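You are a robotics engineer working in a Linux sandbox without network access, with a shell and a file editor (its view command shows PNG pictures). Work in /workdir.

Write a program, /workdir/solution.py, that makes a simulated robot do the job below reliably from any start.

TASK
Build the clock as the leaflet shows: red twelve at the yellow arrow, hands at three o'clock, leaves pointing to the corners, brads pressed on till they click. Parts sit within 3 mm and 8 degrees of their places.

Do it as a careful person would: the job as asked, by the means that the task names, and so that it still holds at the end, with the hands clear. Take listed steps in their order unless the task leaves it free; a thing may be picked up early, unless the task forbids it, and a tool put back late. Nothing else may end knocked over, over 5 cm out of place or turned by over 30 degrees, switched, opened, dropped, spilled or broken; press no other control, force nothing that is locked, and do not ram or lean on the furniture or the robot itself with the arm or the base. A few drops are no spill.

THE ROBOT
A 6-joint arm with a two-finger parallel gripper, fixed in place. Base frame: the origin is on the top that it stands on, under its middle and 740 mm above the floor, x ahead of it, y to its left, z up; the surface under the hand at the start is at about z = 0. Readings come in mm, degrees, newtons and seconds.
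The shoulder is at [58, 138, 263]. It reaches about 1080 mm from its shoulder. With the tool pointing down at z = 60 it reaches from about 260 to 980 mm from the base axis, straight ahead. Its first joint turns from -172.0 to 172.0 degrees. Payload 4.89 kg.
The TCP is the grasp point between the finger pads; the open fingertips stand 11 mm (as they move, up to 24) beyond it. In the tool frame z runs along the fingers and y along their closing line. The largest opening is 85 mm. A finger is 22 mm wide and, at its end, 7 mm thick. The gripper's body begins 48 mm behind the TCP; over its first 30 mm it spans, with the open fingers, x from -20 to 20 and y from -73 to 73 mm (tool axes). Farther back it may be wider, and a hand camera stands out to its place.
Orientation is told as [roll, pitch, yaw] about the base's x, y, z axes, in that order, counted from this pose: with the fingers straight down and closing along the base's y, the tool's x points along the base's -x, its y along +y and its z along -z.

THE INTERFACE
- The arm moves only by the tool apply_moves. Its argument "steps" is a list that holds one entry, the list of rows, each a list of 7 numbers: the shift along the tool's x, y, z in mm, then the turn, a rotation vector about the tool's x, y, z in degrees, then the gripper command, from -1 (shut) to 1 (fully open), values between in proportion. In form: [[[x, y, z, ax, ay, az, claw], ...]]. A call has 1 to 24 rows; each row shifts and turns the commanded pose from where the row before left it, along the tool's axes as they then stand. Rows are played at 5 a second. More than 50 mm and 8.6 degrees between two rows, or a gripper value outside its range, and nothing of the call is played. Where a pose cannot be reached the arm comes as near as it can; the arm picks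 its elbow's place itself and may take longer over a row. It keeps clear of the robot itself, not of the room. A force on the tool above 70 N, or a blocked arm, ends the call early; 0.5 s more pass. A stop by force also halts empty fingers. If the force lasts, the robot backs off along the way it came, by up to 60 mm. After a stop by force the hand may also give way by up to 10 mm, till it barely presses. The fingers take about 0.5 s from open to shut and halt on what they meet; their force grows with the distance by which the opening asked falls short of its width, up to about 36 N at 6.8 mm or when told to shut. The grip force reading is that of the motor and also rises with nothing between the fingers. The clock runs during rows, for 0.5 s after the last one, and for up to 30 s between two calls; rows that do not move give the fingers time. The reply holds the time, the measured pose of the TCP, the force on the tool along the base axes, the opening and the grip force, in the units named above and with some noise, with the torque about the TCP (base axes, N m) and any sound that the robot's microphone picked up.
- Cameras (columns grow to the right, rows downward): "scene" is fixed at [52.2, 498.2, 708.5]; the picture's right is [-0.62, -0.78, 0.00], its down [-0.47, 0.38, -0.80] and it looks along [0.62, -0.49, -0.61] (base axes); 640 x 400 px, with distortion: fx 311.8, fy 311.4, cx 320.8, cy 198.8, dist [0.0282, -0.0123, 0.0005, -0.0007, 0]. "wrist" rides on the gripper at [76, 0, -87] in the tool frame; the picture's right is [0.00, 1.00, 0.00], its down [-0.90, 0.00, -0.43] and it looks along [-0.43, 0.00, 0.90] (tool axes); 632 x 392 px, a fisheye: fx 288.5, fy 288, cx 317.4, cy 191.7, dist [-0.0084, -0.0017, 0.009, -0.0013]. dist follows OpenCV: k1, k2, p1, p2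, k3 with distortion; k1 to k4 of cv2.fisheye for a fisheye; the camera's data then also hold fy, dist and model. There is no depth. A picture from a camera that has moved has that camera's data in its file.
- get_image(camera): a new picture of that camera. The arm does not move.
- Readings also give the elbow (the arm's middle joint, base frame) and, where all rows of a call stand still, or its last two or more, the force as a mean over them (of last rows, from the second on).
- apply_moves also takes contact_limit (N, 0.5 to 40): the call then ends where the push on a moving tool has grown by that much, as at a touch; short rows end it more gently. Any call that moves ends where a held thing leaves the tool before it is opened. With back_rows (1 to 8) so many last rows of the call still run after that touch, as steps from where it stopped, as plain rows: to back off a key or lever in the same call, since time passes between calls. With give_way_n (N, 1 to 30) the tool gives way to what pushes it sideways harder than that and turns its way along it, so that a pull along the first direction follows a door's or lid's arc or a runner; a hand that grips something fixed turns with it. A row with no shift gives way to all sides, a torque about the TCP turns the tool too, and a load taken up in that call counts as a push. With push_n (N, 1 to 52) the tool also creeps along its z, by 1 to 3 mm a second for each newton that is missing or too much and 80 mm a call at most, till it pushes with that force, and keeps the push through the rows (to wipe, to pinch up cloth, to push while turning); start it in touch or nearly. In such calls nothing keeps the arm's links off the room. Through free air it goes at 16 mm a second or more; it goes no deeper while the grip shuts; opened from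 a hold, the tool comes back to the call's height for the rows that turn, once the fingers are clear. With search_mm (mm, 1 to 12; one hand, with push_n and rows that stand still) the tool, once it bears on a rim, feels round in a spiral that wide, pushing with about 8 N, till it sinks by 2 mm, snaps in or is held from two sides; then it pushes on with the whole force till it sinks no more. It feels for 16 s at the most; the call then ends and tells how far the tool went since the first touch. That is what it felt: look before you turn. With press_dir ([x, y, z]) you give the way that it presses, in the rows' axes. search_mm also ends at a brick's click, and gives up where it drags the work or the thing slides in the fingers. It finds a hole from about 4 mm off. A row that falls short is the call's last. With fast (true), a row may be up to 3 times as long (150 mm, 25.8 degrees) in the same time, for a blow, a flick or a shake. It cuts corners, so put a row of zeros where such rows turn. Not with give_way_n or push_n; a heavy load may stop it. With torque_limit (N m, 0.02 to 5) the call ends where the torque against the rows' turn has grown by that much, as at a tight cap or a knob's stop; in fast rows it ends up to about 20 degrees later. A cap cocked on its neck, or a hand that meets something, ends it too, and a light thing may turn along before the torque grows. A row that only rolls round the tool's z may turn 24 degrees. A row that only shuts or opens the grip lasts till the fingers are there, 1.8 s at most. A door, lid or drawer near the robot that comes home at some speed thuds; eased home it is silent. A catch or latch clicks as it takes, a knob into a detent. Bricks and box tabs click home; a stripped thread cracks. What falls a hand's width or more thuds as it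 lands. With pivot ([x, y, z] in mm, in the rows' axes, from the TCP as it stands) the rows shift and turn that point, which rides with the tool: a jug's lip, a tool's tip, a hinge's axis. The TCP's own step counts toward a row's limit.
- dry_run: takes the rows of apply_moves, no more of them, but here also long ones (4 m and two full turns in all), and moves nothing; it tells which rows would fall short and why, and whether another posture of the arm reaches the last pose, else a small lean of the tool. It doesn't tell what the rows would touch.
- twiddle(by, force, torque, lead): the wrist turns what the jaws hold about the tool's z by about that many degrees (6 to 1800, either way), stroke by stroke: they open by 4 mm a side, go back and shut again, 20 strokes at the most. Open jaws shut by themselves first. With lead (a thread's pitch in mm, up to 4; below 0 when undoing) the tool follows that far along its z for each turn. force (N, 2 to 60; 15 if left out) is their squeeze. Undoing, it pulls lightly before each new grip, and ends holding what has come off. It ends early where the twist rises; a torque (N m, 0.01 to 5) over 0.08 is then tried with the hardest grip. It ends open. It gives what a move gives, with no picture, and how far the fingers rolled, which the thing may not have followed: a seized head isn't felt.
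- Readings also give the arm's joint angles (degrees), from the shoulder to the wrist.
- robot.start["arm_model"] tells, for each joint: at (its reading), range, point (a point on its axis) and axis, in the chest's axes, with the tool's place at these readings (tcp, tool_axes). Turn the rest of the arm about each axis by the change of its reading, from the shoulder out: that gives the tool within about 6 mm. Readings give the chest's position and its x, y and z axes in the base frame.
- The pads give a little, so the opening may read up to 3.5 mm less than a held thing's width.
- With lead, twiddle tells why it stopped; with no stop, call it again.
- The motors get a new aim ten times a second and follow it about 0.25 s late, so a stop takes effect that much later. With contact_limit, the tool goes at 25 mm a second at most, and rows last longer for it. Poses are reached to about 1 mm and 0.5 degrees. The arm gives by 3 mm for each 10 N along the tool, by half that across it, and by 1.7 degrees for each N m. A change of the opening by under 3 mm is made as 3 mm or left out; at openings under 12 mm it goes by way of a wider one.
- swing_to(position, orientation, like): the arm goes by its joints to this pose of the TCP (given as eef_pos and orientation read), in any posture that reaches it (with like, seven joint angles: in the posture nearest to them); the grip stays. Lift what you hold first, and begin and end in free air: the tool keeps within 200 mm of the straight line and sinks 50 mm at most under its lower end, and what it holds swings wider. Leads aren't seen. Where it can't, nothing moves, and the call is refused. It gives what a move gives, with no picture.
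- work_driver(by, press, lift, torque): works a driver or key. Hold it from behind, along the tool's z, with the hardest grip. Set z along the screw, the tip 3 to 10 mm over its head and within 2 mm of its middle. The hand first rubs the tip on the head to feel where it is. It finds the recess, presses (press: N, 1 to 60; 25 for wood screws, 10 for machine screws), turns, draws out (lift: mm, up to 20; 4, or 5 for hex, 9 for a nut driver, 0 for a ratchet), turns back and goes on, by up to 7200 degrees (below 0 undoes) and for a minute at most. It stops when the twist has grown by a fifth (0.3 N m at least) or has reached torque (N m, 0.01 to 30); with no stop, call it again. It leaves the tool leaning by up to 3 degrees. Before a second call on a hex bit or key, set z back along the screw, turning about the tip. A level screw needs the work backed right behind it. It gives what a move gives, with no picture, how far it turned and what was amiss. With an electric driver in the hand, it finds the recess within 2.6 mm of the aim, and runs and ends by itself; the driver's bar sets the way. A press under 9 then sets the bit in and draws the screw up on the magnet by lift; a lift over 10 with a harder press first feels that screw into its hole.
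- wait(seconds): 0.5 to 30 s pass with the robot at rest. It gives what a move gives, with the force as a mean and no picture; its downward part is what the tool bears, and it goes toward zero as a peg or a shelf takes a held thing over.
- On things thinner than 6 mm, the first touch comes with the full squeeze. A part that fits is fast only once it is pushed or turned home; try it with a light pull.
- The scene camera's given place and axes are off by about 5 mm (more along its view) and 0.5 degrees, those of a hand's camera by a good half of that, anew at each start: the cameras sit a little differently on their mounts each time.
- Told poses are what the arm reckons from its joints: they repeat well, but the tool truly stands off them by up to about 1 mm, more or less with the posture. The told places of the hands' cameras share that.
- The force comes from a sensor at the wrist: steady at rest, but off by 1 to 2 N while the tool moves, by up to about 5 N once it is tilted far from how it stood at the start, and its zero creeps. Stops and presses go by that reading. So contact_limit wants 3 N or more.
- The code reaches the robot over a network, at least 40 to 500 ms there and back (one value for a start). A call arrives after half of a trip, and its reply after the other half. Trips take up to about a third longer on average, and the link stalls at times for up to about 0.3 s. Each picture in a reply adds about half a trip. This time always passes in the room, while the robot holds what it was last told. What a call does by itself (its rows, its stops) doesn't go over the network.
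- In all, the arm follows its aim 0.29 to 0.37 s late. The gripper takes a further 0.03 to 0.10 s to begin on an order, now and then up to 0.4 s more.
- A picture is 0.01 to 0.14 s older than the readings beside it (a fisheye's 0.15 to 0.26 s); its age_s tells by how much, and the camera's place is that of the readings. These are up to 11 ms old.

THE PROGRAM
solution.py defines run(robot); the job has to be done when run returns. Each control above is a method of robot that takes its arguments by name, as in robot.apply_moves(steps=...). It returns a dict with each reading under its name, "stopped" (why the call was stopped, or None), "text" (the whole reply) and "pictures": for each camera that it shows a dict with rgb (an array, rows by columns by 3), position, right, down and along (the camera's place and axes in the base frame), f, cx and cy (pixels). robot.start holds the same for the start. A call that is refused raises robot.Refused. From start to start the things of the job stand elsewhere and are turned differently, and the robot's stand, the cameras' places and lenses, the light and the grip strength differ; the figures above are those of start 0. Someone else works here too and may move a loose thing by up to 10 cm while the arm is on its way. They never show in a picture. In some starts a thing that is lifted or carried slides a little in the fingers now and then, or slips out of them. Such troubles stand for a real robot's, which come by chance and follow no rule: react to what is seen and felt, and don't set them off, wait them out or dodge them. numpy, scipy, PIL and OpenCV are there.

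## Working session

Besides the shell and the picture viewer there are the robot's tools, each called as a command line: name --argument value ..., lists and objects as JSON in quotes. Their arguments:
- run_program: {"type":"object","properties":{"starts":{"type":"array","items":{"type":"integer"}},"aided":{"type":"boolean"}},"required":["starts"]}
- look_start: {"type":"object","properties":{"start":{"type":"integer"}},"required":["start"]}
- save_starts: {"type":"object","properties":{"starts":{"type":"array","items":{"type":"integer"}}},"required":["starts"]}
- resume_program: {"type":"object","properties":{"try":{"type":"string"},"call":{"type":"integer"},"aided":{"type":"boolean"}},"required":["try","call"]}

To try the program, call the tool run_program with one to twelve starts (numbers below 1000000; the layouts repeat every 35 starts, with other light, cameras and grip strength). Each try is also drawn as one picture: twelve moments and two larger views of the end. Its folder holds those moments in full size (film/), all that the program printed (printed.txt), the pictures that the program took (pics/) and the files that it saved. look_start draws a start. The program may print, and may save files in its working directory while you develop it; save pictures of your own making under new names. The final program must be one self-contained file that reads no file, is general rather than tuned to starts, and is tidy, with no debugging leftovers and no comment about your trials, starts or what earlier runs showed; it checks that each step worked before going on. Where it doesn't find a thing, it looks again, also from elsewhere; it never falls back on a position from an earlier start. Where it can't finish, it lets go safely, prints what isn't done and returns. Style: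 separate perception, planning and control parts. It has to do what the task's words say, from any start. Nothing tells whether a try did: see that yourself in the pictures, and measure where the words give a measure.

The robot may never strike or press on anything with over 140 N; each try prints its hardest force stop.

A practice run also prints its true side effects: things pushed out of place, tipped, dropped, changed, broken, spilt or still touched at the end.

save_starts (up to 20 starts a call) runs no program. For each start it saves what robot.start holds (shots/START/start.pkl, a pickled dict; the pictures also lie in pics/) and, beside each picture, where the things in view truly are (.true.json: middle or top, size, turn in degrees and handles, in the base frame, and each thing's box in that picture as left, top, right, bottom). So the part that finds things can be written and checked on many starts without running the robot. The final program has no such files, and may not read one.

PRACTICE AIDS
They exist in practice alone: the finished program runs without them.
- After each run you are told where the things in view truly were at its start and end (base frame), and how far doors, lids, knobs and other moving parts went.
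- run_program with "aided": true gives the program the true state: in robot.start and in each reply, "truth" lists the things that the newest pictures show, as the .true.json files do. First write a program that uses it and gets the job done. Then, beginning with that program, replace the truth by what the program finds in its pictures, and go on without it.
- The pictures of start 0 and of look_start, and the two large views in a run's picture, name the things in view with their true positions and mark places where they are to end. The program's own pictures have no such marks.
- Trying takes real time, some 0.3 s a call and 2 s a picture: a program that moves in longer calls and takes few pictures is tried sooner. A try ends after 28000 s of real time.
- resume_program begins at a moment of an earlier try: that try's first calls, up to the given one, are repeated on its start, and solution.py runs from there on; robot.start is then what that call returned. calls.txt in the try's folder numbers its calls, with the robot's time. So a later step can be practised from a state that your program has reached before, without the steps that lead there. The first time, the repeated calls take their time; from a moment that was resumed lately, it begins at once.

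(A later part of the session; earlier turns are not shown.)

```bash
cd /workdir && for r in 332 329; do echo "#### $r"; grep -vE "plaque|before|after |in hand|above|dry| gap | grip |height|on seat" runs/061_start$r/log.txt | cut -c1-150 | head -132 | sed 's/  */ /g'; done
```

```text
#### 332
 SURVEY 28 17
== #80 dial ring t=117 cpu=67/249MB
 84 take dial ring [ 283.26 -119.79 8.36] 0.0 w 20 5.5 tilt 0.0 0.09 tip [26. 45.03 2.5 ] short 5.36
 88 measure 1.4 [ 0.25 -0.42 -0.68] 0.0
 88 measured [ 0.34 -0.45 -0.36] [ 0. -0. 0.] T:[-0.6 0.2 -0. ] yaw-0.0 tilt 0/0
DROPPED dial ring [455. 2.9 116.8] 9 12
== #98 search t=140 cpu=67/249MB
dial ring: the part has slipped out of the fingers
 inspect 113 dial ring [442. 53. 32.] True [442. 53. 32.] tilt 0 q 1.14 T:[-0.5 0.4 0.5] yaw-1.0 tilt 0/0
 114 seated T:[-0.1 1.7 2.9] yaw-1.0 tilt 0/2 T:[-1.4 0.4 0.4] yaw+3.0 tilt 0/0
== #115 bobbin for the white gear t=172 cpu=74/249MB
 119 take bobbin [713.18 317.83 7.63] 0.0 w 16 5.5 tilt 0.0 0.09 tip [0. 0. 3.] short 0.0
 124 measure 1.67 [ 1.98 0.44 -3.49] 0.0
 124 measured [ 0.08 -0.1 0.37] [-0. 0. 0.] T:[-0.3 0.3 0.5] yaw+0.0 tilt 0/0
DROPPED bobbin [530.3 42.5 116.8] 10 13
== #132 search t=196 cpu=75/249MB
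bobbin for the white gear: the part has slipped out of the fingers
 inspect 145 bobbin [580. -3. 15.] True [580. -3. 15.] tilt 91 q 1.18 T:[-0.7 0.8 -0.2] yaw+0.0 tilt 90/91
 149 take bobbin [586.13 -2.02 15.33] 91.05 w 16 5.5 tilt 6.95 60.0 tip [-3.38 -0.91 8.5 ] short 0.7
 153 measure 1.21 [ 0.02 0.06 -0.07] 0.3
 153 measured [ 0.04 0.07 -0.07] [0. 0.05 0.29] T:[-0.7 0.7 -0.1] yaw+0.0 tilt 90/91
 159 set down [530.09 286.72 13.05] 30.4
 inspect 168 bobbin [527. 286. 19.] True [531. 287. 14.] tilt 180 q 1.60 T:[-0.5 0.6 1.3] yaw+0.0 tilt 0/180
 inspect 175 bobbin [763. 136. 14.] True [763. 135. 13.] tilt 0 q 1.48 T:[-0.7 0.9 1.5] yaw+0.0 tilt 0/0
 179 take bobbin [762.74 135.11 6.98] 0.0 w 16 5.5 tilt 0.0 0.09 tip [0. 0. 3.] short 0.0
 184 measure 1.47 [0.05 0.13 0.13] 0.0
 184 measured [-0.35 0.29 1.02] [ 0. 0. -0.] T:[-0.4 0.6 0.5] yaw+0.0 tilt 0/0
DROPPED bobbin [530.3 42.8 116. ] 9 12
== #192 search t=280 cpu=79/264MB
bobbin for the white gear: the part has slipped out of the fingers
 inspect 206 bobbin [545. 48. 33.] True [546. 48. 34.] tilt 180 q 1.60 T:[-0.5 0.9 1.1] yaw+0.0 tilt 0/180
 210 take bobbin [545.53 48.1 40.44] 180.0 w 16 5.5 tilt 0.0 0.09 tip [-0. -0. 10.] short 0.0
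 215 measure 1.55 [-0.12 0.08 -0.22] 0.0
 215 measured [-0.12 0.08 -0.22] [ 0. -0. -0.] T:[-0.4 0.8 1.3] yaw+0.0 tilt 0/180
 226 seated T:[-0. -0.4 0.8] yaw+0.0 tilt 0/0 T:[ 0.2 -0.4 0.9] yaw+0.0 tilt 0/0
== #227 bobbin for the orange gear t=328 cpu=82/265MB
 231 take bobbin [531.48 287.41 20.19] 180.0 w 16 5.5 tilt 0.0 0.09 tip [ 0. -0. 10.] short 0.0
 235 measure 1.61 [ 0.04 -0.01 -0.03] 0.0
 235 measured [ 0.04 -0.01 -0.03] [0. 0. 0.] T:[-0.5 0.6 1.3] yaw+0.0 tilt 0/180
 251 seated T:[-0.7 -0.3 1.1] yaw+0.0 tilt 0/0 T:[-1. -0.9 0.8] yaw+0.0 tilt 0/0
== #252 teal gear t=354 cpu=83/265MB
 256 take teal gear [597.97 201.24 7.8 ] 0.0 w 16.0 5.5 tilt 0.0 0.09 tip [0. 0. 5.5] short 0.0
 260 measure 1.13 [-0.47 -0.05 0.43] 0.0
 260 measured [-0.35 -0.04 0.2 ] [-0. 0. -0.] T:[ 0.4 0.8 -0. ] yaw+0.0 tilt 0/0
DROPPED teal gear [467.9 161.2 119.8] 3 6
== #268 search t=370 cpu=84/265MB
 inspect 281 teal gear [531. 179. 10.] True [531. 179. 13.] tilt 0 q 0.77 T:[-0.9 0.2 0.5] yaw+0.0 tilt 0/0
teal gear: the part has slipped out of the fingers
 285 take teal gear [530.92 178.84 7.46] 0.0 w 16.0 5.5 tilt 0.0 0.09 tip [0. 0. 5.5] short 0.0
 290 measure 0.79 [-0.01 0. 0.02] 0.0
 290 measured [-0.03 0.02 -0. ] [-0. 0. 0.] T:[-0.9 0.1 0.5] yaw+0.0 tilt 0/0
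 304 seated T:[-0.9 0.2 0.1] yaw+0.0 tilt 0/0 T:[-1.6 0. 0.2] yaw+0.0 tilt 0/0
== #305 gold gear t=427 cpu=104/265MB
 309 take gold gear [682.79 95.36 8.17] 0.0 w 16.0 5.5 tilt 0.0 0.09 tip [0. 0. 5.5] short 0.0
 313 measure 0.98 [-1. -0.21 1. ] 0.0
 313 measured [-0.45 -0.17 -0.17] [ 0. 0. -0.] T:[-0.3 -0.2 -0. ] yaw+0.0 tilt 0/0
DROPPED gold gear [546.5 82.1 119.8] 2 5
== #321 search t=444 cpu=105/265MB
gold gear: the part has slipped out of the fingers
 inspect 335 gold gear [658. 93. 14.] True [658. 93. 14.] tilt 0 q 0.98 T:[-0.6 0. 0.1] yaw+0.0 tilt 0/0
 339 take gold gear [657.62 92.96 7.91] 0.0 w 16.0 5.5 tilt 0.0 0.09 tip [0. 0. 5.5] short 0.0
 344 measure 0.98 [-0.07 0.05 -0.03] 0.0
 344 measured [-0.26 0.13 0.09] [-0. 0. -0.] T:[-0.4 -0.1 -0. ] yaw+0.0 tilt 0/0
 360 seated T:[-0.2 0.7 -1.1] yaw+0.0 tilt 0/0 T:[-1. 0.3 0.4] yaw+0.0 tilt 0/0
== #361 white gear t=497 cpu=110/265MB
 365 take white gear [825.14 104.81 0.21] 0.0 w 16.0 5.5 tilt 0.0 0.09 tip [0. 0. 5.5] short 0.0
 369 measure 1.08 [-0.12 -0.01 -0.05] 0.0
 369 measured [-0.04 0. -0.21] [0. 0. 0.] T:[-0.1 0.2 -0. ] yaw+0.0 tilt 0/0
DROPPED white gear [528.1 40.1 120.7] 8 11
== #378 search t=516 cpu=111/265MB
white gear: the part has slipped out of the fingers
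 inspect 391 white gear [607. 30. 13.] True [607. 30. 14.] tilt 180 q 1.05 T:[-0.2 -0.3 0.3] yaw+0.0 tilt 180/180
 395 take white gear [607.16 30.31 19.71] 180.0 w 39.6 5.5 tilt 42.0 66.0 tip [ 3.76 -3.76 1.92] short 0.0
 400 measure 1.04 [ 0.05 -0.04 -0.05] 0.0
 400 measured [ 0.05 -0.04 -0.05] [-0. -0. -0.] T:[-0.2 -0.3 0.3] yaw+0.0 tilt 180/180
 407 set down [648.44 149.7 27.37] 71.9
 inspect 416 white gear [643. 147. 29.] True [660. 159. 13.] tilt 0 q 1.04 T:[-0.9 0.6 0.5] yaw+0.0 tilt 0/0
 420 take white gear [659.93 159.44 7.48] 0.0 w 16.0 5.5 tilt 0.0 0.09 tip [0. 0. 5.5] short 0.0
 424 measure 1.07 [ 0. -0.02 -0.03] 0.0
 424 measured [-0.32 -0.08 0.52] [-0. 0. -0.] T:[-0.6 0.6 -0. ] yaw+0.0 tilt 0/0
 438 seated T:[ 0.2 0.3 -0.1] yaw+0.0 tilt 0/0 T:[0.1 0.8 0.4] yaw+0.0 tilt 0/0
== #439 orange gear t=601 cpu=120/296MB
 443 take orange gear [686.36 241.68 8.35] 0.0 w 16.0 5.5 tilt 0.0 0.09 tip [0. 0. 5.5] short 0.0
 447 measure 0.97 [-0.97 -0.66 1.4 ] 0.0
 447 measured [-0.22 -0.43 -0.35] [-0. 0. 0.] T:[-0.1 0.7 -0. ] yaw+0.0 tilt 0/0
DROPPED orange gear [500.5 116.7 119.7] 5 8
== #455 search t=618 cpu=121/296MB
orange gear: the part has slipped out of the fingers
 inspect 468 orange gear [574. 165. 14.] True [574. 165. 14.] tilt 0 q 0.94 T:[-0. 0.6 -0.1] yaw+0.0 tilt 0/0
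 472 take orange gear [574.04 165.36 8.09] 0.0 w 16.0 5.5 tilt 0.0 0.09 tip [0. 0. 5.5] short 0.0
 476 measure 0.94 [-0.07 -0.04 0. ] 0.0
 476 measured [-0.18 -0.12 -0.09] [ 0. 0. -0.] T:[ 0.1 0.8 -0. ] yaw+0.0 tilt 0/0
 499 seated T:[-0.6 0.6 -0.4] yaw+0.0 tilt 0/0 T:[-1. 0.4 0.3] yaw+0.0 tilt 0/0
== #500 hour hand t=670 cpu=128/296MB
 504 take hour hand [555.38 208.29 7.57] 0.0 w 14 5.5 tilt 0.0 0.09 tip [0. 0. 2.] short 0.0
 509 measure 1.53 [ 0.6 -0.23 -0.11] 0.16
 509 measured [0.73 0.01 0.43] [ 0. 0. -0.14] T:[-0.7 0.1 -0.4] yaw-0.2 tilt 0/0
DROPPED hour hand [494.9 124.2 97.3] 13 16
== #518 search t=698 cpu=130/296MB
 inspect 531 hour hand [509. 44. 38.] False T:[ 0.6 95.3 -4.9] yaw+48.2 tilt 0/0
 inspect 537 hour hand [594. 91. 36.] False T:[-89.4 69.7 7.4] yaw-85.2 tilt 0/70
 inspect 543 hour hand [500. 93. 33.] False T:[ 5.2 73. 1. ] yaw+53.3 tilt 0/174
hour hand: the part has slipped out of the fingers
 SURVEY 543 17
 inspect 602 hour hand [ 456. -255. 27.] False T:[ 53.5 402.2 17.9] yaw-130.1 tilt 0/115
 inspect 608 hour hand [ 455. -176. 30.] False T:[ 61.6 338.5 3.5] yaw+103.2 tilt 0/135
 inspect 614 hour hand [ 449. -141. 12.] False T:[ 55.1 302.9 10.5] yaw-75.8 tilt 0/77
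== #621 search t=952 cpu=303/313MB
 inspect 634 hour hand [517. 141. 29.] True [519. 146. 31.] tilt 0 q 0.96 T:[-0.1 0.8 1.7] yaw-0.5 tilt 0/0
 638 take hour hand [518.91 145.56 26.97] 0.0 w 14 5.5 tilt 0.0 0.09 tip [ 7.5 -0. 4. ] short 0.0
 644 measure 0.45 [-0.11 -0.4 -0.35] 3.04
 inspect 652 hour hand [519. 146. 31.] True [519. 145. 32.] tilt 0 q 0.76 T:[-0.4 0.8 1.6] yaw+0.2 tilt 0/0
hour hand: the part does not seem to lie as it did
 656 take hour hand [519.1 145.34 27.07] 0.0 w 14 5.5 tilt 0.0 0.09 tip [ 7.5 -0. 4. ] short 0.0
 662 measure 0.52 [-0.78 -1.03 -1.82] 1.38
 662 measured [0. 0. 0.] [0. 0. 0.] T:[-0.4 0.8 1.6] yaw+0.2 tilt 0/0
DROPPED hour hand [434.7 57.2 117.1] 10 13
== #670 search t=1070 cpu=365/350MB
hour hand: the part has slipped out of the fingers
 inspect 683 hour hand [464. 75. 40.] True [464. 75. 40.] tilt 0 q 0.96 T:[-0.9 -0.4 1. ] yaw+1.2 tilt 0/0
 687 take hour hand [464.31 74.85 35.61] 0.0 w 14 5.5 tilt 0.0 0.09 tip [0. 0. 1.] short 0.0
 692 measure 1.08 [-0.06 -0.09 -0.26] 0.23
 692 measured [ 0.14 -0.03 -1. ] [ 0. -0. -0.47] T:[-1.1 -0.2 2. ] yaw+0.7 tilt 0/0
DROPPED hour hand [439.7 51.1 114.7] 4 7
== #700 search t=1113 cpu=370/350MB
hour hand: the part has slipped out of the fingers
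 inspect 715 hour hand [463. 74. 41.] True [463. 74. 41.] tilt 0 q 1.06 T:[-0.2 -0.2 -2.2] yaw+176.6 tilt 170/0
 719 take hour hand [462.65 73.93 36.9 ] 0.0 w 14 5.5 tilt 0.0 0.09 tip [0. 0. 1.] short 0.0
 724 measure 0.96 [0.39 0.38 0.44] 7.26
 inspect 732 hour hand [463. 74. 41.] True [462. 74. 41.] tilt 172 q 1.04 T:[-0.5 0.2 0.2] yaw+0.1 tilt 170/172
hour hand: the part does not seem to lie as it did
 736 take hour hand [463.03 74.35 44.96] 171.73 w 14 5.5 tilt 27.81 72.0 tip [-1.07 3.98 3.36] short 0.0
#### 329
 SURVEY 28 17
== #80 dial ring t=120 cpu=64/244MB
 84 take dial ring [ 283.09 -120.23 8.56] 0.0 w 20 5.5 tilt 0.0 0.09 tip [26. 45.03 2.5 ] short 5.34
 88 measure 1.42 [ 0.25 0.14 -0.36] 0.0
 88 measured [ 0.73 0.9 -0.56] [ 0. -0. -1.] T:[-0.3 0.1 -0. ] yaw-1.0 tilt 0/0
DROPPED dial ring [455.5 1.8 116.3] 6 9
== #96 search t=142 cpu=65/244MB
dial ring: the part has slipped out of the fingers
 inspect 110 dial ring [394. 0. 38.] True [394. 1. 37.] tilt 5 q 1.46 T:[-0.7 0.3 -0.4] yaw-0.1 tilt 5/5
 114 take dial ring [393.94 0.95 33.39] 5.12 w 20 5.5 tilt 5.12 0.09 tip [-26. 45.03 2.5 ] short 5.39
 118 measure 1.46 [-0.09 -0.07 0.13] 0.22
 118 measured [-0. -0.06 -0.09] [-0.22 -0.05 0. ] T:[-0.6 0.4 -0.5] yaw-0.0 tilt 5/5
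 134 seated T:[-0.2 -0.4 1.3] yaw-1.3 tilt 0/1 T:[ 0.7 -0.9 -0.3] yaw-0.3 tilt 0/0
== #135 bobbin for the white gear t=195 cpu=70/244MB
 inspect 143 bobbin [714. 113. 15.] True [715. 113. 14.] tilt 180 q 1.58 T:[-0.7 -0.2 0.7] yaw+0.0 tilt 0/180
 147 take bobbin [714.67 113.23 20.83] 180.0 w 16 5.5 tilt 0.0 0.09 tip [-0. 0. 11.] short 0.0
 151 measure 1.58 [ 0.02 0.03 -0.09] 0.0
 151 measured [ 0.02 0.03 -0.09] [-0. -0. -0.] T:[-0.7 -0.3 0.8] yaw+0.0 tilt 0/180
DROPPED bobbin [529.9 43.4 114.9] 6 9
== #159 search t=225 cpu=71/252MB
bobbin for the white gear: the part has slipped out of the fingers
 inspect 172 bobbin [567. 57. 34.] True [567. 57. 34.] tilt 0 q 1.79 T:[-0.5 -0.1 1. ] yaw+0.0 tilt 0/0
 176 take bobbin [567.46 57.14 27.51] 0.0 w 16 5.5 tilt 0.0 0.09 tip [0. 0. 3.] short 0.0
 180 measure 1.76 [-0.06 -0.06 -0.01] 0.0
 180 measured [-0.49 -0.1 0.77] [ 0. 0. -0.] T:[ 0. -0. 0.2] yaw+0.0 tilt 0/0
DROPPED bobbin [529.8 43.4 116.7] 2 5
== #189 search t=260 cpu=74/257MB
bobbin for the white gear: the part has slipped out of the fingers
 inspect 202 bobbin [550. 38. 36.] True [550. 38. 36.] tilt 88 q 1.27 T:[ 0.2 0.2 -0.5] yaw+0.0 tilt 90/88
 206 take brad [571.62 11.38 8.73] 0.0 w 16 5.5 tilt 0.0 0.0 tip [0. 0. 1.5] short 0.0
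 210 measure 0.1 [ 4.67 -0.52 2.05] 12.25
 inspect 224 brad [572. 11. 15.] True [628. 45. 14.] tilt 0 q 1.21 T:none
bobbin for the white gear: the part does not seem to lie as it did
 229 shove [539.58 67.65 54.78] [577.76 29.47 54.78] [577.6 30.3 54.2]
 inspect 238 bobbin [575. 12. 36.] True [570. 14. 15.] tilt 88 q 1.28 T:[-0.1 -0.4 -0.4] yaw+0.0 tilt 90/88
 242 take bobbin [563.63 13.72 15.23] 88.15 w 16 2.5 tilt 40.5 48.07 tip [-2.3 0. 3.19] short 6.06
 247 measure 1.29 [ 0.01 -0.09 -0.17] 0.12
 247 measured [ 0.05 -0.08 -0.2 ] [ 0.03 0.12 -0.03] T:[-0.1 -0.3 -0.3] yaw+0.0 tilt 90/88
 262 seated T:[-0.1 0.4 0.7] yaw+0.0 tilt 180/0 T:[-0.1 0.3 0.3] yaw+0.0 tilt 180/0
== #263 bobbin for the orange gear t=376 cpu=86/320MB
 inspect 270 bobbin [791. 133. 15.] True [791. 133. 14.] tilt 180 q 1.55 T:[-0.1 0.2 -0.5] yaw+0.0 tilt 0/180
 274 take bobbin [791.1 132.83 20.97] 180.0 w 16 5.5 tilt 0.0 0.09 tip [ 0. 0. 11.] short 0.0
 278 measure 1.54 [ 0. 0.08 -0.03] 0.0
 278 measured [ 0. 0.08 -0.03] [-0. -0. 0.] T:[-0.1 0.1 -0.4] yaw+0.0 tilt 0/180
 294 seated T:[-1.4 -0.1 2. ] yaw+0.0 tilt 0/0 T:[-1.7 -0.5 0.3] yaw+0.0 tilt 0/0
== #295 teal gear t=415 cpu=88/320MB
 299 take teal gear [623.61 166.92 8.66] 0.0 w 16.0 5.5 tilt 0.0 0.09 tip [0. 0. 5.5] short 0.0
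 303 measure 1.13 [ 0.35 0.18 -0.33] 0.0
 303 measured [ 0.5 0.17 -0.66] [ 0. 0. -0.] T:[-0.1 -0.1 -0. ] yaw+0.0 tilt 0/0
DROPPED teal gear [468.4 161.8 119.9] 6 9
== #311 search t=434 cpu=89/320MB
teal gear: the part has slipped out of the fingers
 inspect 324 teal gear [474. 160. 47.] True [475. 158. 49.] tilt 46 q 1.11 T:[-0. 0.5 -0.8] yaw+0.0 tilt 45/46
 328 take teal gear [471.11 160.19 44.61] 45.68 w 16.0 5.5 tilt 45.68 0.09 tip [0. 0. 5.5] short 0.0
 333 measure 1.09 [-0.06 -0.09 0.22] 0.53
 333 measured [-0.11 0.08 0.35] [ 0.25 -0.47 0. ] T:[ 0. 0.6 -1. ] yaw+0.0 tilt 45/45
 347 seated T:[ 0.3 -0.4 -1.1] yaw+0.0 tilt 0/0 T:[ 0.5 -0.3 -0.2] yaw+0.0 tilt 0/0
== #348 gold gear t=480 cpu=93/320MB
 352 take gold gear [667.07 82.73 8.76] 0.0 w 16.0 5.5 tilt 0.0 0.09 tip [0. 0. 5.5] short 0.0
 356 measure 0.99 [-0.54 0.16 1.13] 0.0
 356 measured [ 0.27 0.14 -0.76] [-0. 0. -0.] T:[-0.3 0.1 -0. ] yaw+0.0 tilt 0/0
DROPPED gold gear [578. 83.4 108.2] 1 4
== #364 search t=497 cpu=94/320MB
gold gear: the part has slipped out of the fingers
 inspect 377 gold gear [661. 82. 14.] True [661. 82. 14.] tilt 0 q 0.96 T:[-1.1 -0.4 -0.5] yaw+0.0 tilt 0/0
 381 take gold gear [661.07 82.39 8.49] 0.0 w 16.0 5.5 tilt 0.0 0.09 tip [0. 0. 5.5] short 0.0
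 385 measure 0.97 [-0.1 -0.02 0. ] 0.0
 385 measured [-0.09 -0.09 -0.49] [-0. 0. 0.] T:[-1. -0.3 -0. ] yaw+0.0 tilt 0/0
 401 seated T:[ 0.1 -0.2 -1.3] yaw+0.0 tilt 0/0 T:[ 0. 0.2 -0.1] yaw+0.0 tilt 0/0
== #402 white gear t=543 cpu=99/320MB
 406 take white gear [767.71 302.75 8.46] 0.0 w 16.0 5.5 tilt 0.0 0.09 tip [0. 0. 5.5] short 0.0
 410 measure 1.15 [ 0.75 -0.18 -0.15] 0.0
 410 measured [ 0.91 -0.14 -0.46] [-0. 0. 0.] T:[-0.6 0.4 -0. ] yaw+0.0 tilt 0/0
DROPPED white gear [601.4 120.8 112.4] 6 9
== #420 search t=565 cpu=101/320MB
white gear: the part has slipped out of the fingers
 inspect 434 white gear [668. 192. 15.] True [668. 192. 14.] tilt 0 q 1.06 T:[-0.4 0.2 -0.4] yaw+0.0 tilt 0/0
 438 take white gear [668.44 191.79 8.4 ] 0.0 w 16.0 5.5 tilt 0.0 0.09 tip [0. 0. 5.5] short 0.0
 443 measure 1.09 [-0.01 -0.08 -0.05] 0.0
 443 measured [ 0.19 -0.22 -0.4 ] [-0. 0. -0.] T:[-0.6 0.4 -0. ] yaw+0.0 tilt 0/0
 460 seated T:[ 0. -0.6 -1.7] yaw+0.0 tilt 0/0 T:[-0.2 -0.6 -0.2] yaw+0.0 tilt 0/0
== #461 orange gear t=623 cpu=105/320MB
 inspect 468 orange gear [892. 213. 11.] True [892. 213. 11.] tilt 9 q 0.86 T:[-0.5 -0.2 -0.4] yaw+0.0 tilt 9/9
 472 take orange gear [891.58 212.9 5.47] 9.21 w 16.0 5.5 tilt 9.21 0.09 tip [0. 0. 5.5] short 0.0
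 476 measure 0.85 [ 0.02 -0.05 0. ] 0.41
 476 measured [ 0.24 -0.09 -1.03] [-0.17 -0.37 -0. ] T:[-0.9 -0.2 0.7] yaw+0.0 tilt 9/9
DROPPED orange gear [601.2 142.3 115.5] 8 11
== #485 search t=660 cpu=109/320MB
orange gear: the part has slipped out of the fingers
 inspect 498 orange gear [699. 167. 15.] True [699. 167. 15.] tilt 0 q 0.97 T:[-0.4 0.4 -0.7] yaw+0.0 tilt 0/0
 502 take orange gear [699.37 166.59 8.74] 0.0 w 16.0 5.5 tilt 0.0 0.09 tip [0. 0. 5.5] short 0.0
 506 measure 0.96 [-0.08 0.07 -0.01] 0.0
 506 measured [ 0.03 0.16 -0.74] [-0. 0. 0.] T:[-0.4 0.2 -0. ] yaw+0.0 tilt 0/0
 528 seated T:[-0.6 0. -1.5] yaw+0.0 tilt 0/0 T:[-0.4 0.4 -0.2] yaw+0.0 tilt 0/0
== #529 hour hand t=715 cpu=115/320MB
 533 take hour hand [555.22 208.35 8.39] 0.0 w 14 5.5 tilt 0.0 0.09 tip [0. 0. 1.] short 0.0
 537 measure 1.52 [0.11 0.16 0.16] 0.43
 537 measured [-0.03 -0.06 -0.39] [-0. -0. 0.44] T:[0.3 0.1 0.7] yaw-0.3 tilt 0/0
DROPPED hour hand [471. 92.2 111.4] 20 23
== #546 search t=738 cpu=117/320MB
hour hand: the part has slipped out of the fingers
 inspect 560 hour hand [467. 101. 42.] False dubious [469. 101. 44.] 0.72 T:[-5.9 -2.5 -6.9] yaw+109.9 tilt 90/0
== #561 search t=787 cpu=143/320MB
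 inspect 573 hour hand [469. 102. 44.] True [469. 101. 41.] tilt 0 q 0.80 T:[-4.5 -3. -4.1] yaw+104.1 tilt 90/0
 577 take hour hand [468.73 101.46 36.73] 0.0 w 14 5.5 tilt 6.0 5.92 tip [-5.53 -5.53 1.8 ] short 0.0
 582 measure 0.76 [-1.11 -0.52 0.36] 23.37
 inspect 590 hour hand [469. 101. 41.] True [468. 101. 41.] tilt 0 q 0.69 T:[-5.1 -2.8 -4.1] yaw+109.2 tilt 90/0
hour hand: the part does not seem to lie as it did
 594 take hour hand [468.06 101.27 36.76] 0.0 w 14 5.5 tilt 6.0 5.92 tip [-5.53 -5.53 1.8 ] short 0.0
 600 measure 0.72 [-0.65 -0.64 -0.88] 24.49
 600 measured [0. 0. 0.] [-0. -0. -0.] T:[-5.1 -2.8 -4.1] yaw+109.2 tilt 90/0
DROPPED hour hand [450. 61. 110.6] 15 18
== #610 search t=890 cpu=177/330MB
 inspect 623 hour hand [510. 61. 41.] False T:[-39.3 66.7 -3.9] yaw+77.4 tilt 90/0
 inspect 629 hour hand [501. 82. 39.] False T:[-35.9 45.2 -3.8] yaw+50.6 tilt 90/15
hour hand: the part has slipped out of the fingers
 SURVEY 629 17
 inspect 688 hour hand [ 454. -260. 26.] False T:[ 19.6 368.7 22.2] yaw+55.7 tilt 90/115
 inspect 696 hour hand [449. -87. 35.] False T:[ 27.5 206.2 11.5] yaw-136.8 tilt 90/94
 inspect 703 hour hand [ 284. -349. 18.] False T:[193.6 453.6 14.4] yaw+18.8 tilt 90/151
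== #712 search t=1163 cpu=345/330MB
 inspect 724 hour hand [499. -33. 35.] False T:[-23.5 149.9 13.8] yaw-161.4 tilt 90/78
 inspect 731 hour hand [536. 116. 43.] False T:[-73.4 -8.9 4. ] yaw+112.6 tilt 90/131
== #732 search t=1249 cpu=405/330MB
 inspect 744 hour hand [465. 98. 47.] False dubious [465. 103. 42.] 0.71 T:[ 0.9 -2.3 -5.2] yaw-98.7 tilt 90/16
== #745 search t=1289 cpu=429/330MB
 inspect 758 hour hand [465. 103. 43.] True [465. 103. 43.] tilt 88 q 0.86 T:[-0.3 -0.4 0.1] yaw-7.2 tilt 90/88
 inspect 764 hour hand [465. 103. 43.] True [465. 103. 43.] tilt 88 q 0.84 T:[-0.3 -0.5 -0.1] yaw-7.5 tilt 90/88
 inspect 770 hour hand [465. 103. 43.] True [465. 103. 43.] tilt 88 q 0.87 T:[-0.3 -0.6 -0.2] yaw-6.9 tilt 90/88
 776 shove [478.08 80.7 61.4 ] [451.08 127.46 61.4 ] [451.4 127.7 61.4]
 inspect 785 hour hand [447. 134. 43.] True [449. 121. 32.] tilt 0 q 0.74 T:[-0.1 0. 0.9] yaw-0.6 tilt 0/0
 789 take hour hand [448.86 121.13 27.79] 0.0 w 14 5.5 tilt 12.0 11.99 tip [-6.44 3.72 5.57] short 0.0
```

```bash
cd /workdir && ls && wc -l src/* && tail -30 runs/061_start332/log.txt
```

```text
build.sh
cal1.py
crop.py
data.py
dev_collect.py
dev_drop.py
dev_drop2.py
dev_fan.py
dev_head.py
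dev_hooks.py
dev_orbit.py
dev_run.py
dev_slip.py
dev_state.py
dev_state_io.py
dev_x.py
dev_y.py
e1.py
e2.py
e3.py
e4.py
e5.py
ed.py
eng.py
final.py
geo.py
lg.py
lib.py
lib_old.py
log.txt
mini.py
miss.py
mk.py
nc.sh
pics
runs
shots
sl.py
solution.py
src
src_v24
src_v26
src_v27
src_v28
src_v29
src_v30
src_v31
src_v32
src_v33
src_v34
src_v35
src_v36
src_v37
src_v38
start0
synth.py
t.py
t1.py
t2.py
t3.py
t4.py
t5.py
t6.py
t_a.py
t_b.py
t_c.py
t_d.py
t_drop.py
t_e.py
t_f.py
t_fl.py
t_fl2.py
t_fl3.py
t_flip.py
t_g.py
t_h.py
t_ly.py
t_ly2.py
t_ly3.py
t_ly4.py
t_ly5.py
t_mc.py
t_o.py
t_pl.py
t_pl2.py
t_plan.py
t_r.py
t_ring.py
t_s.py
t_survey.py
tl.py
v
   230 src/a_geometry.py
    43 src/b_hand.py
   235 src/c_parts.py
   414 src/d_sight.py
   509 src/e_scene.py
    71 src/g_kinematics.py
   244 src/h_space.py
   346 src/i_grasps.py
   135 src/k_arm.py
   201 src/m_scout.py
   415 src/n_builder.py
    11 src/z_run.py
  2854 total
    inspect 1490 minute hand [509.  57.  32.] True [509.  58.  36.] tilt 41 q 0.72 T:[-0.  -0.1 -0.5] yaw+1.5 tilt 38/41
minute hand: there is no way to grip the part
    inspect 1496 minute hand [509.  58.  36.] True [509.  58.  35.] tilt 38 q 0.70 T:[-0.  -0.3 -0.7] yaw+2.8 tilt 38/38
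minute hand: there is no way to grip the part
    inspect 1502 minute hand [509.  58.  35.] True [509.  58.  36.] tilt 37 q 0.71 T:[ 0.1 -0.1 -0.1] yaw-0.0 tilt 38/37
minute hand: there is no way to grip the part
    inspect 1508 minute hand [509.  58.  36.] True [508.  59.  35.] tilt 17 q 0.77 T:[ 0.8 -0.7  0.7] yaw-5.3 tilt 38/17
minute hand: there is no way to grip the part
    inspect 1514 minute hand [508.  59.  35.] True [508.  59.  35.] tilt 14 q 0.78 T:[ 0.8 -0.8  0.3] yaw-6.1 tilt 38/14
minute hand: there is no way to grip the part
    inspect 1520 minute hand [508.  59.  35.] True [509.  59.  36.] tilt 13 q 0.79 T:[ 0.5 -1.   0.1] yaw-5.9 tilt 38/13
minute hand: there is no way to grip the part
    inspect 1527 minute hand [509.  59.  36.] True [509.  58.  36.] tilt 26 q 0.82 T:[ 0.1 -0.2  0.5] yaw-3.1 tilt 38/26
minute hand: there is no way to grip the part
    inspect 1533 minute hand [509.  58.  36.] True [509.  58.  35.] tilt 40 q 0.74 T:[-0.3 -0.   0.8] yaw-0.1 tilt 38/40
minute hand: there is no way to grip the part
    inspect 1539 minute hand [509.  58.  35.] True [509.  58.  35.] tilt 37 q 0.79 T:[-0.2 -0.3  0.9] yaw-0.1 tilt 38/37
minute hand: there is no way to grip the part
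    inspect 1545 minute hand [509.  58.  35.] True [509.  58.  35.] tilt 38 q 0.78 T:[-0.  -0.3  0.5] yaw+0.0 tilt 38/38
minute hand: there is no way to grip the part
    inspect 1551 minute hand [509.  58.  35.] True [509.  58.  35.] tilt 38 q 0.78 T:[-0.1 -0.4  0.6] yaw+0.3 tilt 38/38
minute hand: there is no way to grip the part
    inspect 1557 minute hand [509.  58.  35.] True [509.  58.  35.] tilt 38 q 0.78 T:[-0.1 -0.2  0.4] yaw+0.3 tilt 38/38
minute hand: there is no way to grip the part
    inspect 1563 minute hand [509.  58.  35.] True [509.  58.  35.] tilt 39 q 0.80 T:[-0.2 -0.1  0.6] yaw+0.2 tilt 38/39
minute hand: there is no way to grip the part
    inspect 1570 minute hand [509.  58.  35.] True [513.  60.  47.] tilt 0 q 0.77 T:[-2.7 -2.8 -6.9] yaw-3.6 tilt 38/0
minute hand: there is no way to grip the part
FAILED the minute hand could not be put in place
== #1571 end t=3332 cpu=1667/350MB
```

```bash
cd /workdir && cat src/n_builder.py src/z_run.py
```

```text
# ======================================================================================
# The job: taking each part to its seat, and checking it there.
# ======================================================================================

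class Hold:
    """A part in the jaws: the tool's pose in its frame, its width there, and the opening under
    which the jaws can no longer have it as they took it."""

    def __init__(self, part, grasp, width, least):
        self.part, self.grasp, self.width, self.least = part, grasp, width, least


class Builder:
    """Builds the clock seat by seat; what goes wrong in a step is looked at and tried again."""

    TRIES = 16
    ASIDES = (0, 0, 1.8, -1.8, 3.4, -3.4)
    PUSHES, PRESSES = (4, 7, 10, 10, 10), (15, 28, 40, 52)
    BACK = pose(-GraspPlanner.APPROACH * Z)

    def __init__(self, scout):
        self.scout, self.arm, self.scene = scout, scout.arm, scout.scene
        self.grasps, self.hold = GraspPlanner(scout.planner), None

    def vacant(self):
        return [seat for seat in SEATS if all(part.seat is not seat for part in self.scene.parts)]

    def build(self):
        """Fills the seats in order, then puts right whatever the last look finds amiss."""
        for _ in range(5):
            for seat in self.vacant():
                self.fill(seat)
            amiss = self.audit()
            if not amiss:
                return
            for part in amiss:
                self.put_right(part)
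        raise Trouble(f"the {amiss[0].kind.name} does not sit as it should")

    def withdraw(self):
        """Sets down what the jaws may still hold, and takes the hand up and clear."""
        arm = self.arm
        if self.hold is not None:
            with contextlib.suppress(Trouble):
                self.set_down(self.hold)
        arm.lift(max(0, 120 - arm.tool[2, 3]))
        arm.set_opening(WIDEST)

    def fill(self, seat):
        """Puts a part into the seat, trying again in other ways if that doesn't work."""
        for _ in range(self.TRIES):
            part = self.scout.find(seat)
            if part is None:
                raise Trouble(f"no loose {seat.kind.name} is to be found")
            try:
                if self.put_in(part, seat):
                    part.seat = seat
                    return
            except Trouble as trouble:
                part.troubles += 1
                print(f"{seat.name}: {trouble}")
        raise Trouble(f"the {seat.name} could not be put in place")

    def put_in(self, part, seat):
        """Takes the part to its seat, or a step toward that; True once it sits there."""
        scene, clicks = self.scene, self.arm.clicks
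        if not scene.sits(part, seat):
            transfer = self.plan(part, seat) if len(part.failed) < 3 else None
            if transfer is None:
                self.rearrange(part)
                return False
            self.assemble(self.take(part, transfer), seat, transfer)
        self.confirm(part, seat)
        for _ in range(2):
            if (scene.is_home(part, seat) and abs(scene.askew(part, seat)) > 4.5
                    and self.turn_round(part, seat)):
                self.confirm(part, seat)
        if part.kind is BRAD and scene.sits(part, seat) and self.arm.clicks == clicks:
            self.snap(part)
        return scene.sits(part, seat)

    def plan(self, part, seat):
        """The move into the seat. A sprig that can't go in as it belongs goes in turned at first,
        and then less so with every move."""
        scene, space, swings = self.scene, map_of(self.scene, part), [0]
        if part.kind is SPRIG:
            askew = abs(scene.askew(part, seat)) if scene.is_home(part, seat) else FREE_SWING
            swings += [askew - 15] * int(askew > 30)
        return self.transfer(part, [Assembling(seat, scene.plaque, swing) for swing in swings], space)

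    def plan_rest(self, part):
        """The move to a free spot where the part won't lie upside down, or else to the most open one.

        A part that has been moved again and again goes to other spots."""
        space, options = map_of(self.scene, part), []
        places = list(self.grasps.resting_places(part, self.scene.mat, space))
        for place in np.roll(places, -(part.moves // 2)):
            transfer = self.transfer(part, [place], space)
            if transfer and angle(transfer.goal[:3, 2], Z) < 110:
                return transfer
            options += [(sum(map(len, place.sides)), transfer)] * bool(transfer)
        return max(options, key=lambda option: option[0], default=(0, None))[1]

    def transfer(self, part, goals, space):
        """The best transfer to one of the goals that the robot reaches at both ends, or None."""
        transfers = (transfer for goal in goals for transfer in self.grasps.transfers(part, goal, space))
        return first(transfer for transfer in transfers if all(
            self.scout.reaches(end @ transfer.grasp, space, transfer.width)
            for end in (part.pose, shifted(transfer.goal, transfer.short * Z))))

    # ---- taking, carrying and setting down --------------------------------------------

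    def grip(self, part, transfer):
        """Measures a part once more from close by, and shuts the jaws on it."""
        arm, scene, width = self.arm, self.scene, transfer.width
        space, planned = map_of(scene), part.pose @ transfer.grasp
        note("take", part.kind.name, part.pose[:3, 3], part.tilt, "w", width, transfer.gap, "tilt", angle(planned[:3, 2], -Z), angle((transfer.goal @ transfer.grasp)[:3, 2], -Z), "tip", apply(transfer.grasp, fingertip(width) * Z), "short", transfer.short)
        self.scout.set_opening(width + 2 * transfer.gap, space)
        if not self.scout.travel(planned @ self.BACK, space):
            part.failed.append(planned)
            raise Trouble("the hand found no way to the part")
        part.doubted = not (scene.measure(part, self.scout.picture()) or part.doubted)
        if part.doubted:
            self.scout.review(part)
            raise Trouble("the part does not seem to lie as it did")
        tool = part.pose @ transfer.grasp
        note("measured", tool[:3, 3] - planned[:3, 3], turn_between(planned, tool), truth(part.kind, part.pose))
        arrived = arm.reach(tool, 5, contact_limit=4) or distance(arm.tool, tool) < 1.5
        grasp = transfer.grasp @ pose(apply(invert(tool), arm.tool[:3, 3]) * (1, 0, 1))
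        steady = arrived and (arm.squeeze(part.kind.squeezes(width)) or part.troubles > 3)
        narrowest = 0.62 * width - 1 if part.kind.is_soft else width - 3
        gripped = steady and arm.holds(narrowest) and arm.opening < width + 2
        note("grip", arm.opening, arm.reply["finger_force"], apply(invert(tool), arm.tool[:3, 3]))
        if not gripped:
            part.failed.append(planned)
            self.let_go(width if arrived else arm.opening - 2 * GraspPlanner.RELEASE_GAP)
            self.scout.review(part)
            raise Trouble("the jaws did not close on the part as planned")
        self.hold = Hold(part, grasp, width, arm.opening - 4.5)
        return self.hold

    def take(self, part, transfer):
        """Grips a part and lifts it clear."""
        hold, corners = self.grip(part, transfer), apply(part.pose, part.kind.corners)
        self.arm.lift(10 + max(0, map_of(self.scene, part).at(corners, 3).max() - corners[:, 2].min()))
        part.close_views = []
        self.check(hold)
        return hold

    def check(self, hold):
        """If the part has left the jaws, looks for it."""
        if not self.arm.holds(hold.least):
            self.scene.parts.remove(hold.part)
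            self.hold = None
            self.scout.search_near(self.arm.tool[:3, 3])
            raise Trouble("the part has slipped out of the fingers")

    def carry(self, hold, goal, space):
        """Takes the held part to a pose; False if there is no way."""
        load = apply(invert(hold.grasp), hold.part.kind.corners)
        arrived = self.scout.travel(goal @ hold.grasp, space, 9, load)
        self.check(hold)
        return arrived

    def let_go(self, width):
        self.hold = None
        self.arm.set_opening(width + 2 * GraspPlanner.RELEASE_GAP)
        self.arm.move([self.arm.tool @ self.BACK], 12)

    def set_down(self, hold, transfer=None):
        """Sets the held part down on a free spot, and looks how it has come to lie."""
        arm, part, space = self.arm, hold.part, map_of(self.scene, hold.part)
        others = (other for goal in self.grasps.resting_places(part, self.scene.mat, space, 16)
                  for other in self.grasps.deliveries(hold.grasp, hold.width, goal, space))
        for transfer in itertools.chain(filter(None, [transfer]), others):
            if self.carry(hold, shifted(transfer.goal, (transfer.short + 16) * Z), space):
                arm.feel_to(shifted(arm.tool, -(16 if transfer.short else 19) * Z))
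                break
        else:
            arm.feel_to(shifted(arm.tool, -arm.tool[2, 3] * Z), 4)
        part.pose, part.failed = arm.tool @ invert(hold.grasp), []
        note("set down", part.pose[:3, 3], part.tilt)
        self.let_go(hold.width)
        self.scout.review(part)

    def rearrange(self, part):
        """Gets a part that can't go straight to its seat to lie better: sets it down elsewhere, more
        nearly upright, or tips it over, or clears its neighbours away, or pushes one of them aside."""
        scene, grasps = self.scene, self.grasps
        crowd = sorted((other for other in scene.parts if other.seat is None
                        and other.covers(part.middle, part.kind.radius + 25)),
                       key=lambda other: distance(other.pose, part.pose))
        if not (any(self.lay_better(other) or self.shove(other, grasps.topplings(other, scene))
                    for other in crowd)
                or any(self.shove(other, grasps.shoves(other, scene)) for other in crowd)):
            part.failed = []
            self.scout.review(part)
            raise Trouble("there is no way to grip the part")

    def lay_better(self, part):
        """Moves a part to a free spot of the mat; False if there is no grasp for that."""
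        transfer = len(part.failed) < 5 and self.plan_rest(part)
        if transfer:
            self.set_down(self.take(part, transfer), transfer)
            part.moves += 1
        return bool(transfer)

    def shove(self, part, pushes):
        """Gives a part one of these pushes with the shut fingertips; False if none can be made."""
        arm, space = self.arm, map_of(self.scene)
        for start, end in itertools.islice(pushes, 4):
            self.scout.set_opening(0, space)
            if self.scout.travel(start @ self.BACK @ self.BACK, space):
                if arm.reach(start, 5, contact_limit=4):
                    arm.feel_to(end, 4)
                    note("shove", start[:3, 3], end[:3, 3], arm.tool[:3, 3])
                    way, pushed = unit((end - start)[:3, 3]), distance(start, arm.tool) - 11
                    part.pose = shifted(part.pose, np.clip(pushed, 0, GraspPlanner.SHOVE) * way)
                    part.failed = []
                    arm.move([shifted(arm.tool, -4 * way)])
                arm.move([arm.tool @ self.BACK @ self.BACK], 12)
                self.scout.review(part)
                return True
        return False

    # ---- seating -----------------------------------------------------------------------

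    def assemble(self, hold, seat, transfer):
        """Brings the held part into its seat and lets go, or else sets it down."""
        scene, part = self.scene, hold.part
        home = invert(scene.plaque) @ transfer.goal
        for attempt, aside in enumerate(self.ASIDES):
            home = self.line_up(hold, seat, home, attempt > 0)
            if home is None:
                break
            tool = scene.plaque @ home @ hold.grasp
            engaged = self.lower(hold, seat, shifted(tool, aside * unit(tool[:3, 0] * (1, 1, 0))))
            if engaged or not self.arm.holds(hold.least):
                part.pose = scene.plaque @ home
                return self.let_go(hold.width)
            self.arm.lift(8)
        self.set_down(hold)
        raise Trouble("the part did not go into its seat")

    def line_up(self, hold, seat, home, wary):
        """The pose on the plaque to which the held part can now be lowered, or None.

        A sprig goes in about as it has come to lie in the jaws, since the fingers have little room."""
        scene = self.scene
        for _ in range(3):
            if not self.hover(hold, seat, home, wary):
                break
            if hold.part.kind is not SPRIG:
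                return home
            askew = turn_between(scene.plaque @ seat.pose, self.arm.tool @ invert(hold.grasp))[2]
            goal = Assembling(seat, scene.plaque, 90, askew * (abs(askew) > 8))
            transfer = first(self.grasps.deliveries(hold.grasp, hold.width, goal, map_of(scene, hold.part)))
            if transfer is None:
                break
            home = invert(scene.plaque) @ transfer.goal
            note("line up", askew, turn_between(seat.pose, home)[2], transfer.short)
            if abs(turn_between(seat.pose, home)[2] - askew) < 10:
                return home
        return None

    def hover(self, hold, seat, home, wary):
        """Brings the held part over its seat, and measures both; False if that doesn't work.

        The first look is from above all posts, in case the plaque has been moved, and the plaque
        is measured only from where the camera looks down on it."""
        scene, kind = self.scene, hold.part.kind
        low, looking_down = seat.entry + 10, 115 - apply(home @ hold.grasp, CAMERA_PLACE)[2]
        arriving = distance(self.arm.tool, scene.plaque @ home @ hold.grasp) > low + 10
        high = max(low, looking_down, (62 - seat.pose[2, 3]) * arriving)
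        for height in [high, low] if high > low + 8 else [low]:
            for _ in range(3):
                if not self.carry(hold, shifted(scene.plaque @ home, height * Z), map_of(scene, hold.part)):
                    return False
                view = self.scout.picture()
                held = apply(view.tool @ invert(hold.grasp), kind.solid)
                if height < looking_down - 20 or scene.follow_plaque([view], [held]):
                    break
                self.scout.find_plaque_again()
            else:
                return False
        note("before", truth(kind, view.tool @ invert(hold.grasp), view.tool))
        grasp = scene.in_hand(kind, view, hold.grasp, hold.width, wary)
        hold.grasp = hold.grasp if grasp is None else grasp
        note("after ", truth(kind, view.tool @ invert(hold.grasp), view.tool))
        return grasp is not None

    def lower(self, hold, seat, tool):
        """Lowers the tool nearly to this pose, as the fingers allow; True if the part engages.

        A part that touches on the way is pushed harder as long as it gets on; a soft one only once
        it has entered. One that lands beside its hole or post tells how far down it reaches."""
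        arm, kind = self.arm, hold.part.kind
        low = max(1.6, self.grasps.shortfalls(tool[None], hold.width, map_of(self.scene, hold.part))[0])
        arm.reach(shifted(tool, (seat.entry + 4) * Z), 5, contact_limit=4)
        note("above", (arm.tool - tool)[:2, 3])
        height, engaged = np.inf, np.clip(low + 2, seat.entry - 7, seat.entry - 2.5)
        for force in self.PUSHES:
            touched = arm.feel_to(shifted(arm.tool, (tool[2, 3] + low - arm.tool[2, 3]) * Z), force=force)
            before, height = height, arm.tool[2, 3] - tool[2, 3]
            note("height", height, low, arm.force)
            at_rim = touched and -2.3 < height - seat.entry < (3.1 if kind.has_stem else 7)
            stuck = at_rim and (kind.is_soft or height > before - 0.4)
            if stuck or height < min(engaged, max(low + 2, seat.entry / 2)):
                break
        if at_rim and kind is not RING:
            hold.grasp = shifted(hold.grasp, (height - seat.entry + 0.4) * Z)
        return height < engaged

    def confirm(self, part, seat):
        """Measures a part that should be in its seat; if it isn't there, looks for it."""
        scene, scout = self.scene, self.scout
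        views = [scout.picture()]
        scene.follow_plaque(views, [part.solid])
        seen = scene.on_seat(part, seat, views)
        if seen.quality < SURE or not scene.sits(seen, seat):
            views = scout.look_round(part.middle, 135 + part.kind.radius / 2)
            scene.follow_plaque(views, [part.solid])
            seen = scene.on_seat(part, seat, views)
        note("seated", truth(part.kind, seen.pose), truth(part.kind, scene.plaque @ seat.pose))
        if seen.quality < LIKELY:
            scout.review(part)
            raise Trouble("the part is not in its seat")
        part.pose, part.close_views, part.failed = seen.pose, views, []

    def snap(self, brad):
        """Presses a brad with the shut fingertips, harder and harder, until it clicks."""
        arm, space, clicks = self.arm, map_of(self.scene), self.arm.clicks
        top = np.array([*brad.pose[:2, 3], brad.solid[..., 2].max()])
        self.scout.set_opening(0, space)
        for tool in self.grasps.pressings(top, yaw_of(arm.tool), space):
            if self.scout.travel(shifted(tool, 10 * Z), space, 5):
                arm.feel_to(shifted(tool, -3 * Z))
                for force in self.PRESSES:
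                    if arm.clicks == clicks:
                        arm.press(force)
                        note("press", force, arm.tool[2, 3] - tool[2, 3])
                arm.lift(30)
                break
        if arm.clicks == clicks:
            raise Trouble("the brad did not click")

    # ---- the last look -----------------------------------------------------------------

    def audit(self):
        """Looks at the parts that later work may have disturbed; gives those that sit badly."""
        scene, amiss = self.scene, []
        for seats in AUDITS:
            middle = np.mean([(scene.plaque @ seat.pose)[:3, 3] for seat in seats], axis=0)
            views = self.scout.look_round(middle, 165)
            scene.follow_plaque(views)
            for part in [part for part in scene.parts if part.seat in seats]:
                seen = scene.on_seat(part, part.seat, views)
                note("audit", part.seat.name, truth(part.kind, seen.pose))
                if seen.quality > (LIKELY if part.kind.has_stem else FAINT) and scene.sits(seen, part.seat):
                    part.pose = seen.pose
                else:
                    amiss.append(part)
        return amiss

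    def put_right(self, part):
        """Turns a clock hand to its hour, or marks a flower or sprig to be seated anew."""
        if part.kind in CLOCK_HANDS:
            part.pose = self.scene.on_seat(part, part.seat, self.scout.look_round(part.middle, 150)).pose
            self.turn_round(part, part.seat)
        elif part.kind.has_stem:
            part.seat = None
            self.scout.review(part)

    def turn_round(self, part, seat):
        """Turns a part in its seat the way that it has to point; False if that can't be done."""
        if part.kind is SPRIG:
            return self.turn_sprig(part, seat)
        return part.kind is not RING and self.turn_hand(part, seat)

    def turn_sprig(self, sprig, seat):
        """Takes a sprig by its hub and turns it in its eyelet."""
        scene, space = self.scene, map_of(self.scene, sprig)
        transfer = self.transfer(sprig, [Turning(seat, scene.plaque)], space)
        if transfer is None:
            return False
        hold = self.grip(sprig, transfer)
        askew, raised = scene.askew(sprig, seat), shifted(self.arm.tool, max(1, transfer.short) * Z)
        arc = turns_about(sprig.pose[:3, 3], np.linspace(0, -askew, 2 + int(abs(askew) / 6)))
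        self.arm.move(arc @ raised, 4, contact_limit=6)
        note("turned sprig", askew, transfer.short, self.arm.reply["force"])
        sprig.pose = self.arm.tool @ invert(hold.grasp)
        self.let_go(hold.width)
        return True

    def turn_hand(self, hand, seat):
        """Guides the blade of a clock hand to its hour between the fingertips.

        They don't pinch it, since it would spring aside as they let go."""
        arm, space = self.arm, map_of(self.scene, hand)
        home, askew = self.scene.plaque @ seat.pose, self.scene.askew(hand, seat)
        along, depth, opening = BLADE_GUIDES[hand.kind]
        for side in (0, 180):
            grasp = pose((0, along, fingertip(opening) - depth), turn(Z, 90 + side) @ TOOL_DOWN)
            arc = home @ spins(np.linspace(askew, 0, 2 + int(abs(askew) / 6))) @ grasp
            self.scout.set_opening(24, space)
            if self.grasps.workable(arc, space, 24).all() and self.scout.travel(arc[0] @ self.BACK, space):
                if arm.reach(arc[0], 5, contact_limit=4):
                    arm.set_opening(opening)
                    arm.move(arc, 4, contact_limit=6)
                    arm.reach(arc[-1])
                    note("turned", askew, arm.opening, apply(invert(arc[-1]), arm.tool[:3, 3]))
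                hand.pose = home
                self.let_go(14)
                return True
        return False
def run(robot):
    scout = Scout(Arm(robot), Planner(Kinematics(robot.start)), Scene())
    builder = Builder(scout)
    try:
        scout.find_workplace()
        builder.build()
        print("The clock is built.")
    except Exception as trouble:    # whatever it was, the hand still has to let go and get clear
        left = ", ".join(seat.name for seat in builder.vacant()) or "nothing"
        print(f"Not finished: {trouble}. Still to be put in place: {left}.")
    builder.withdraw()
```

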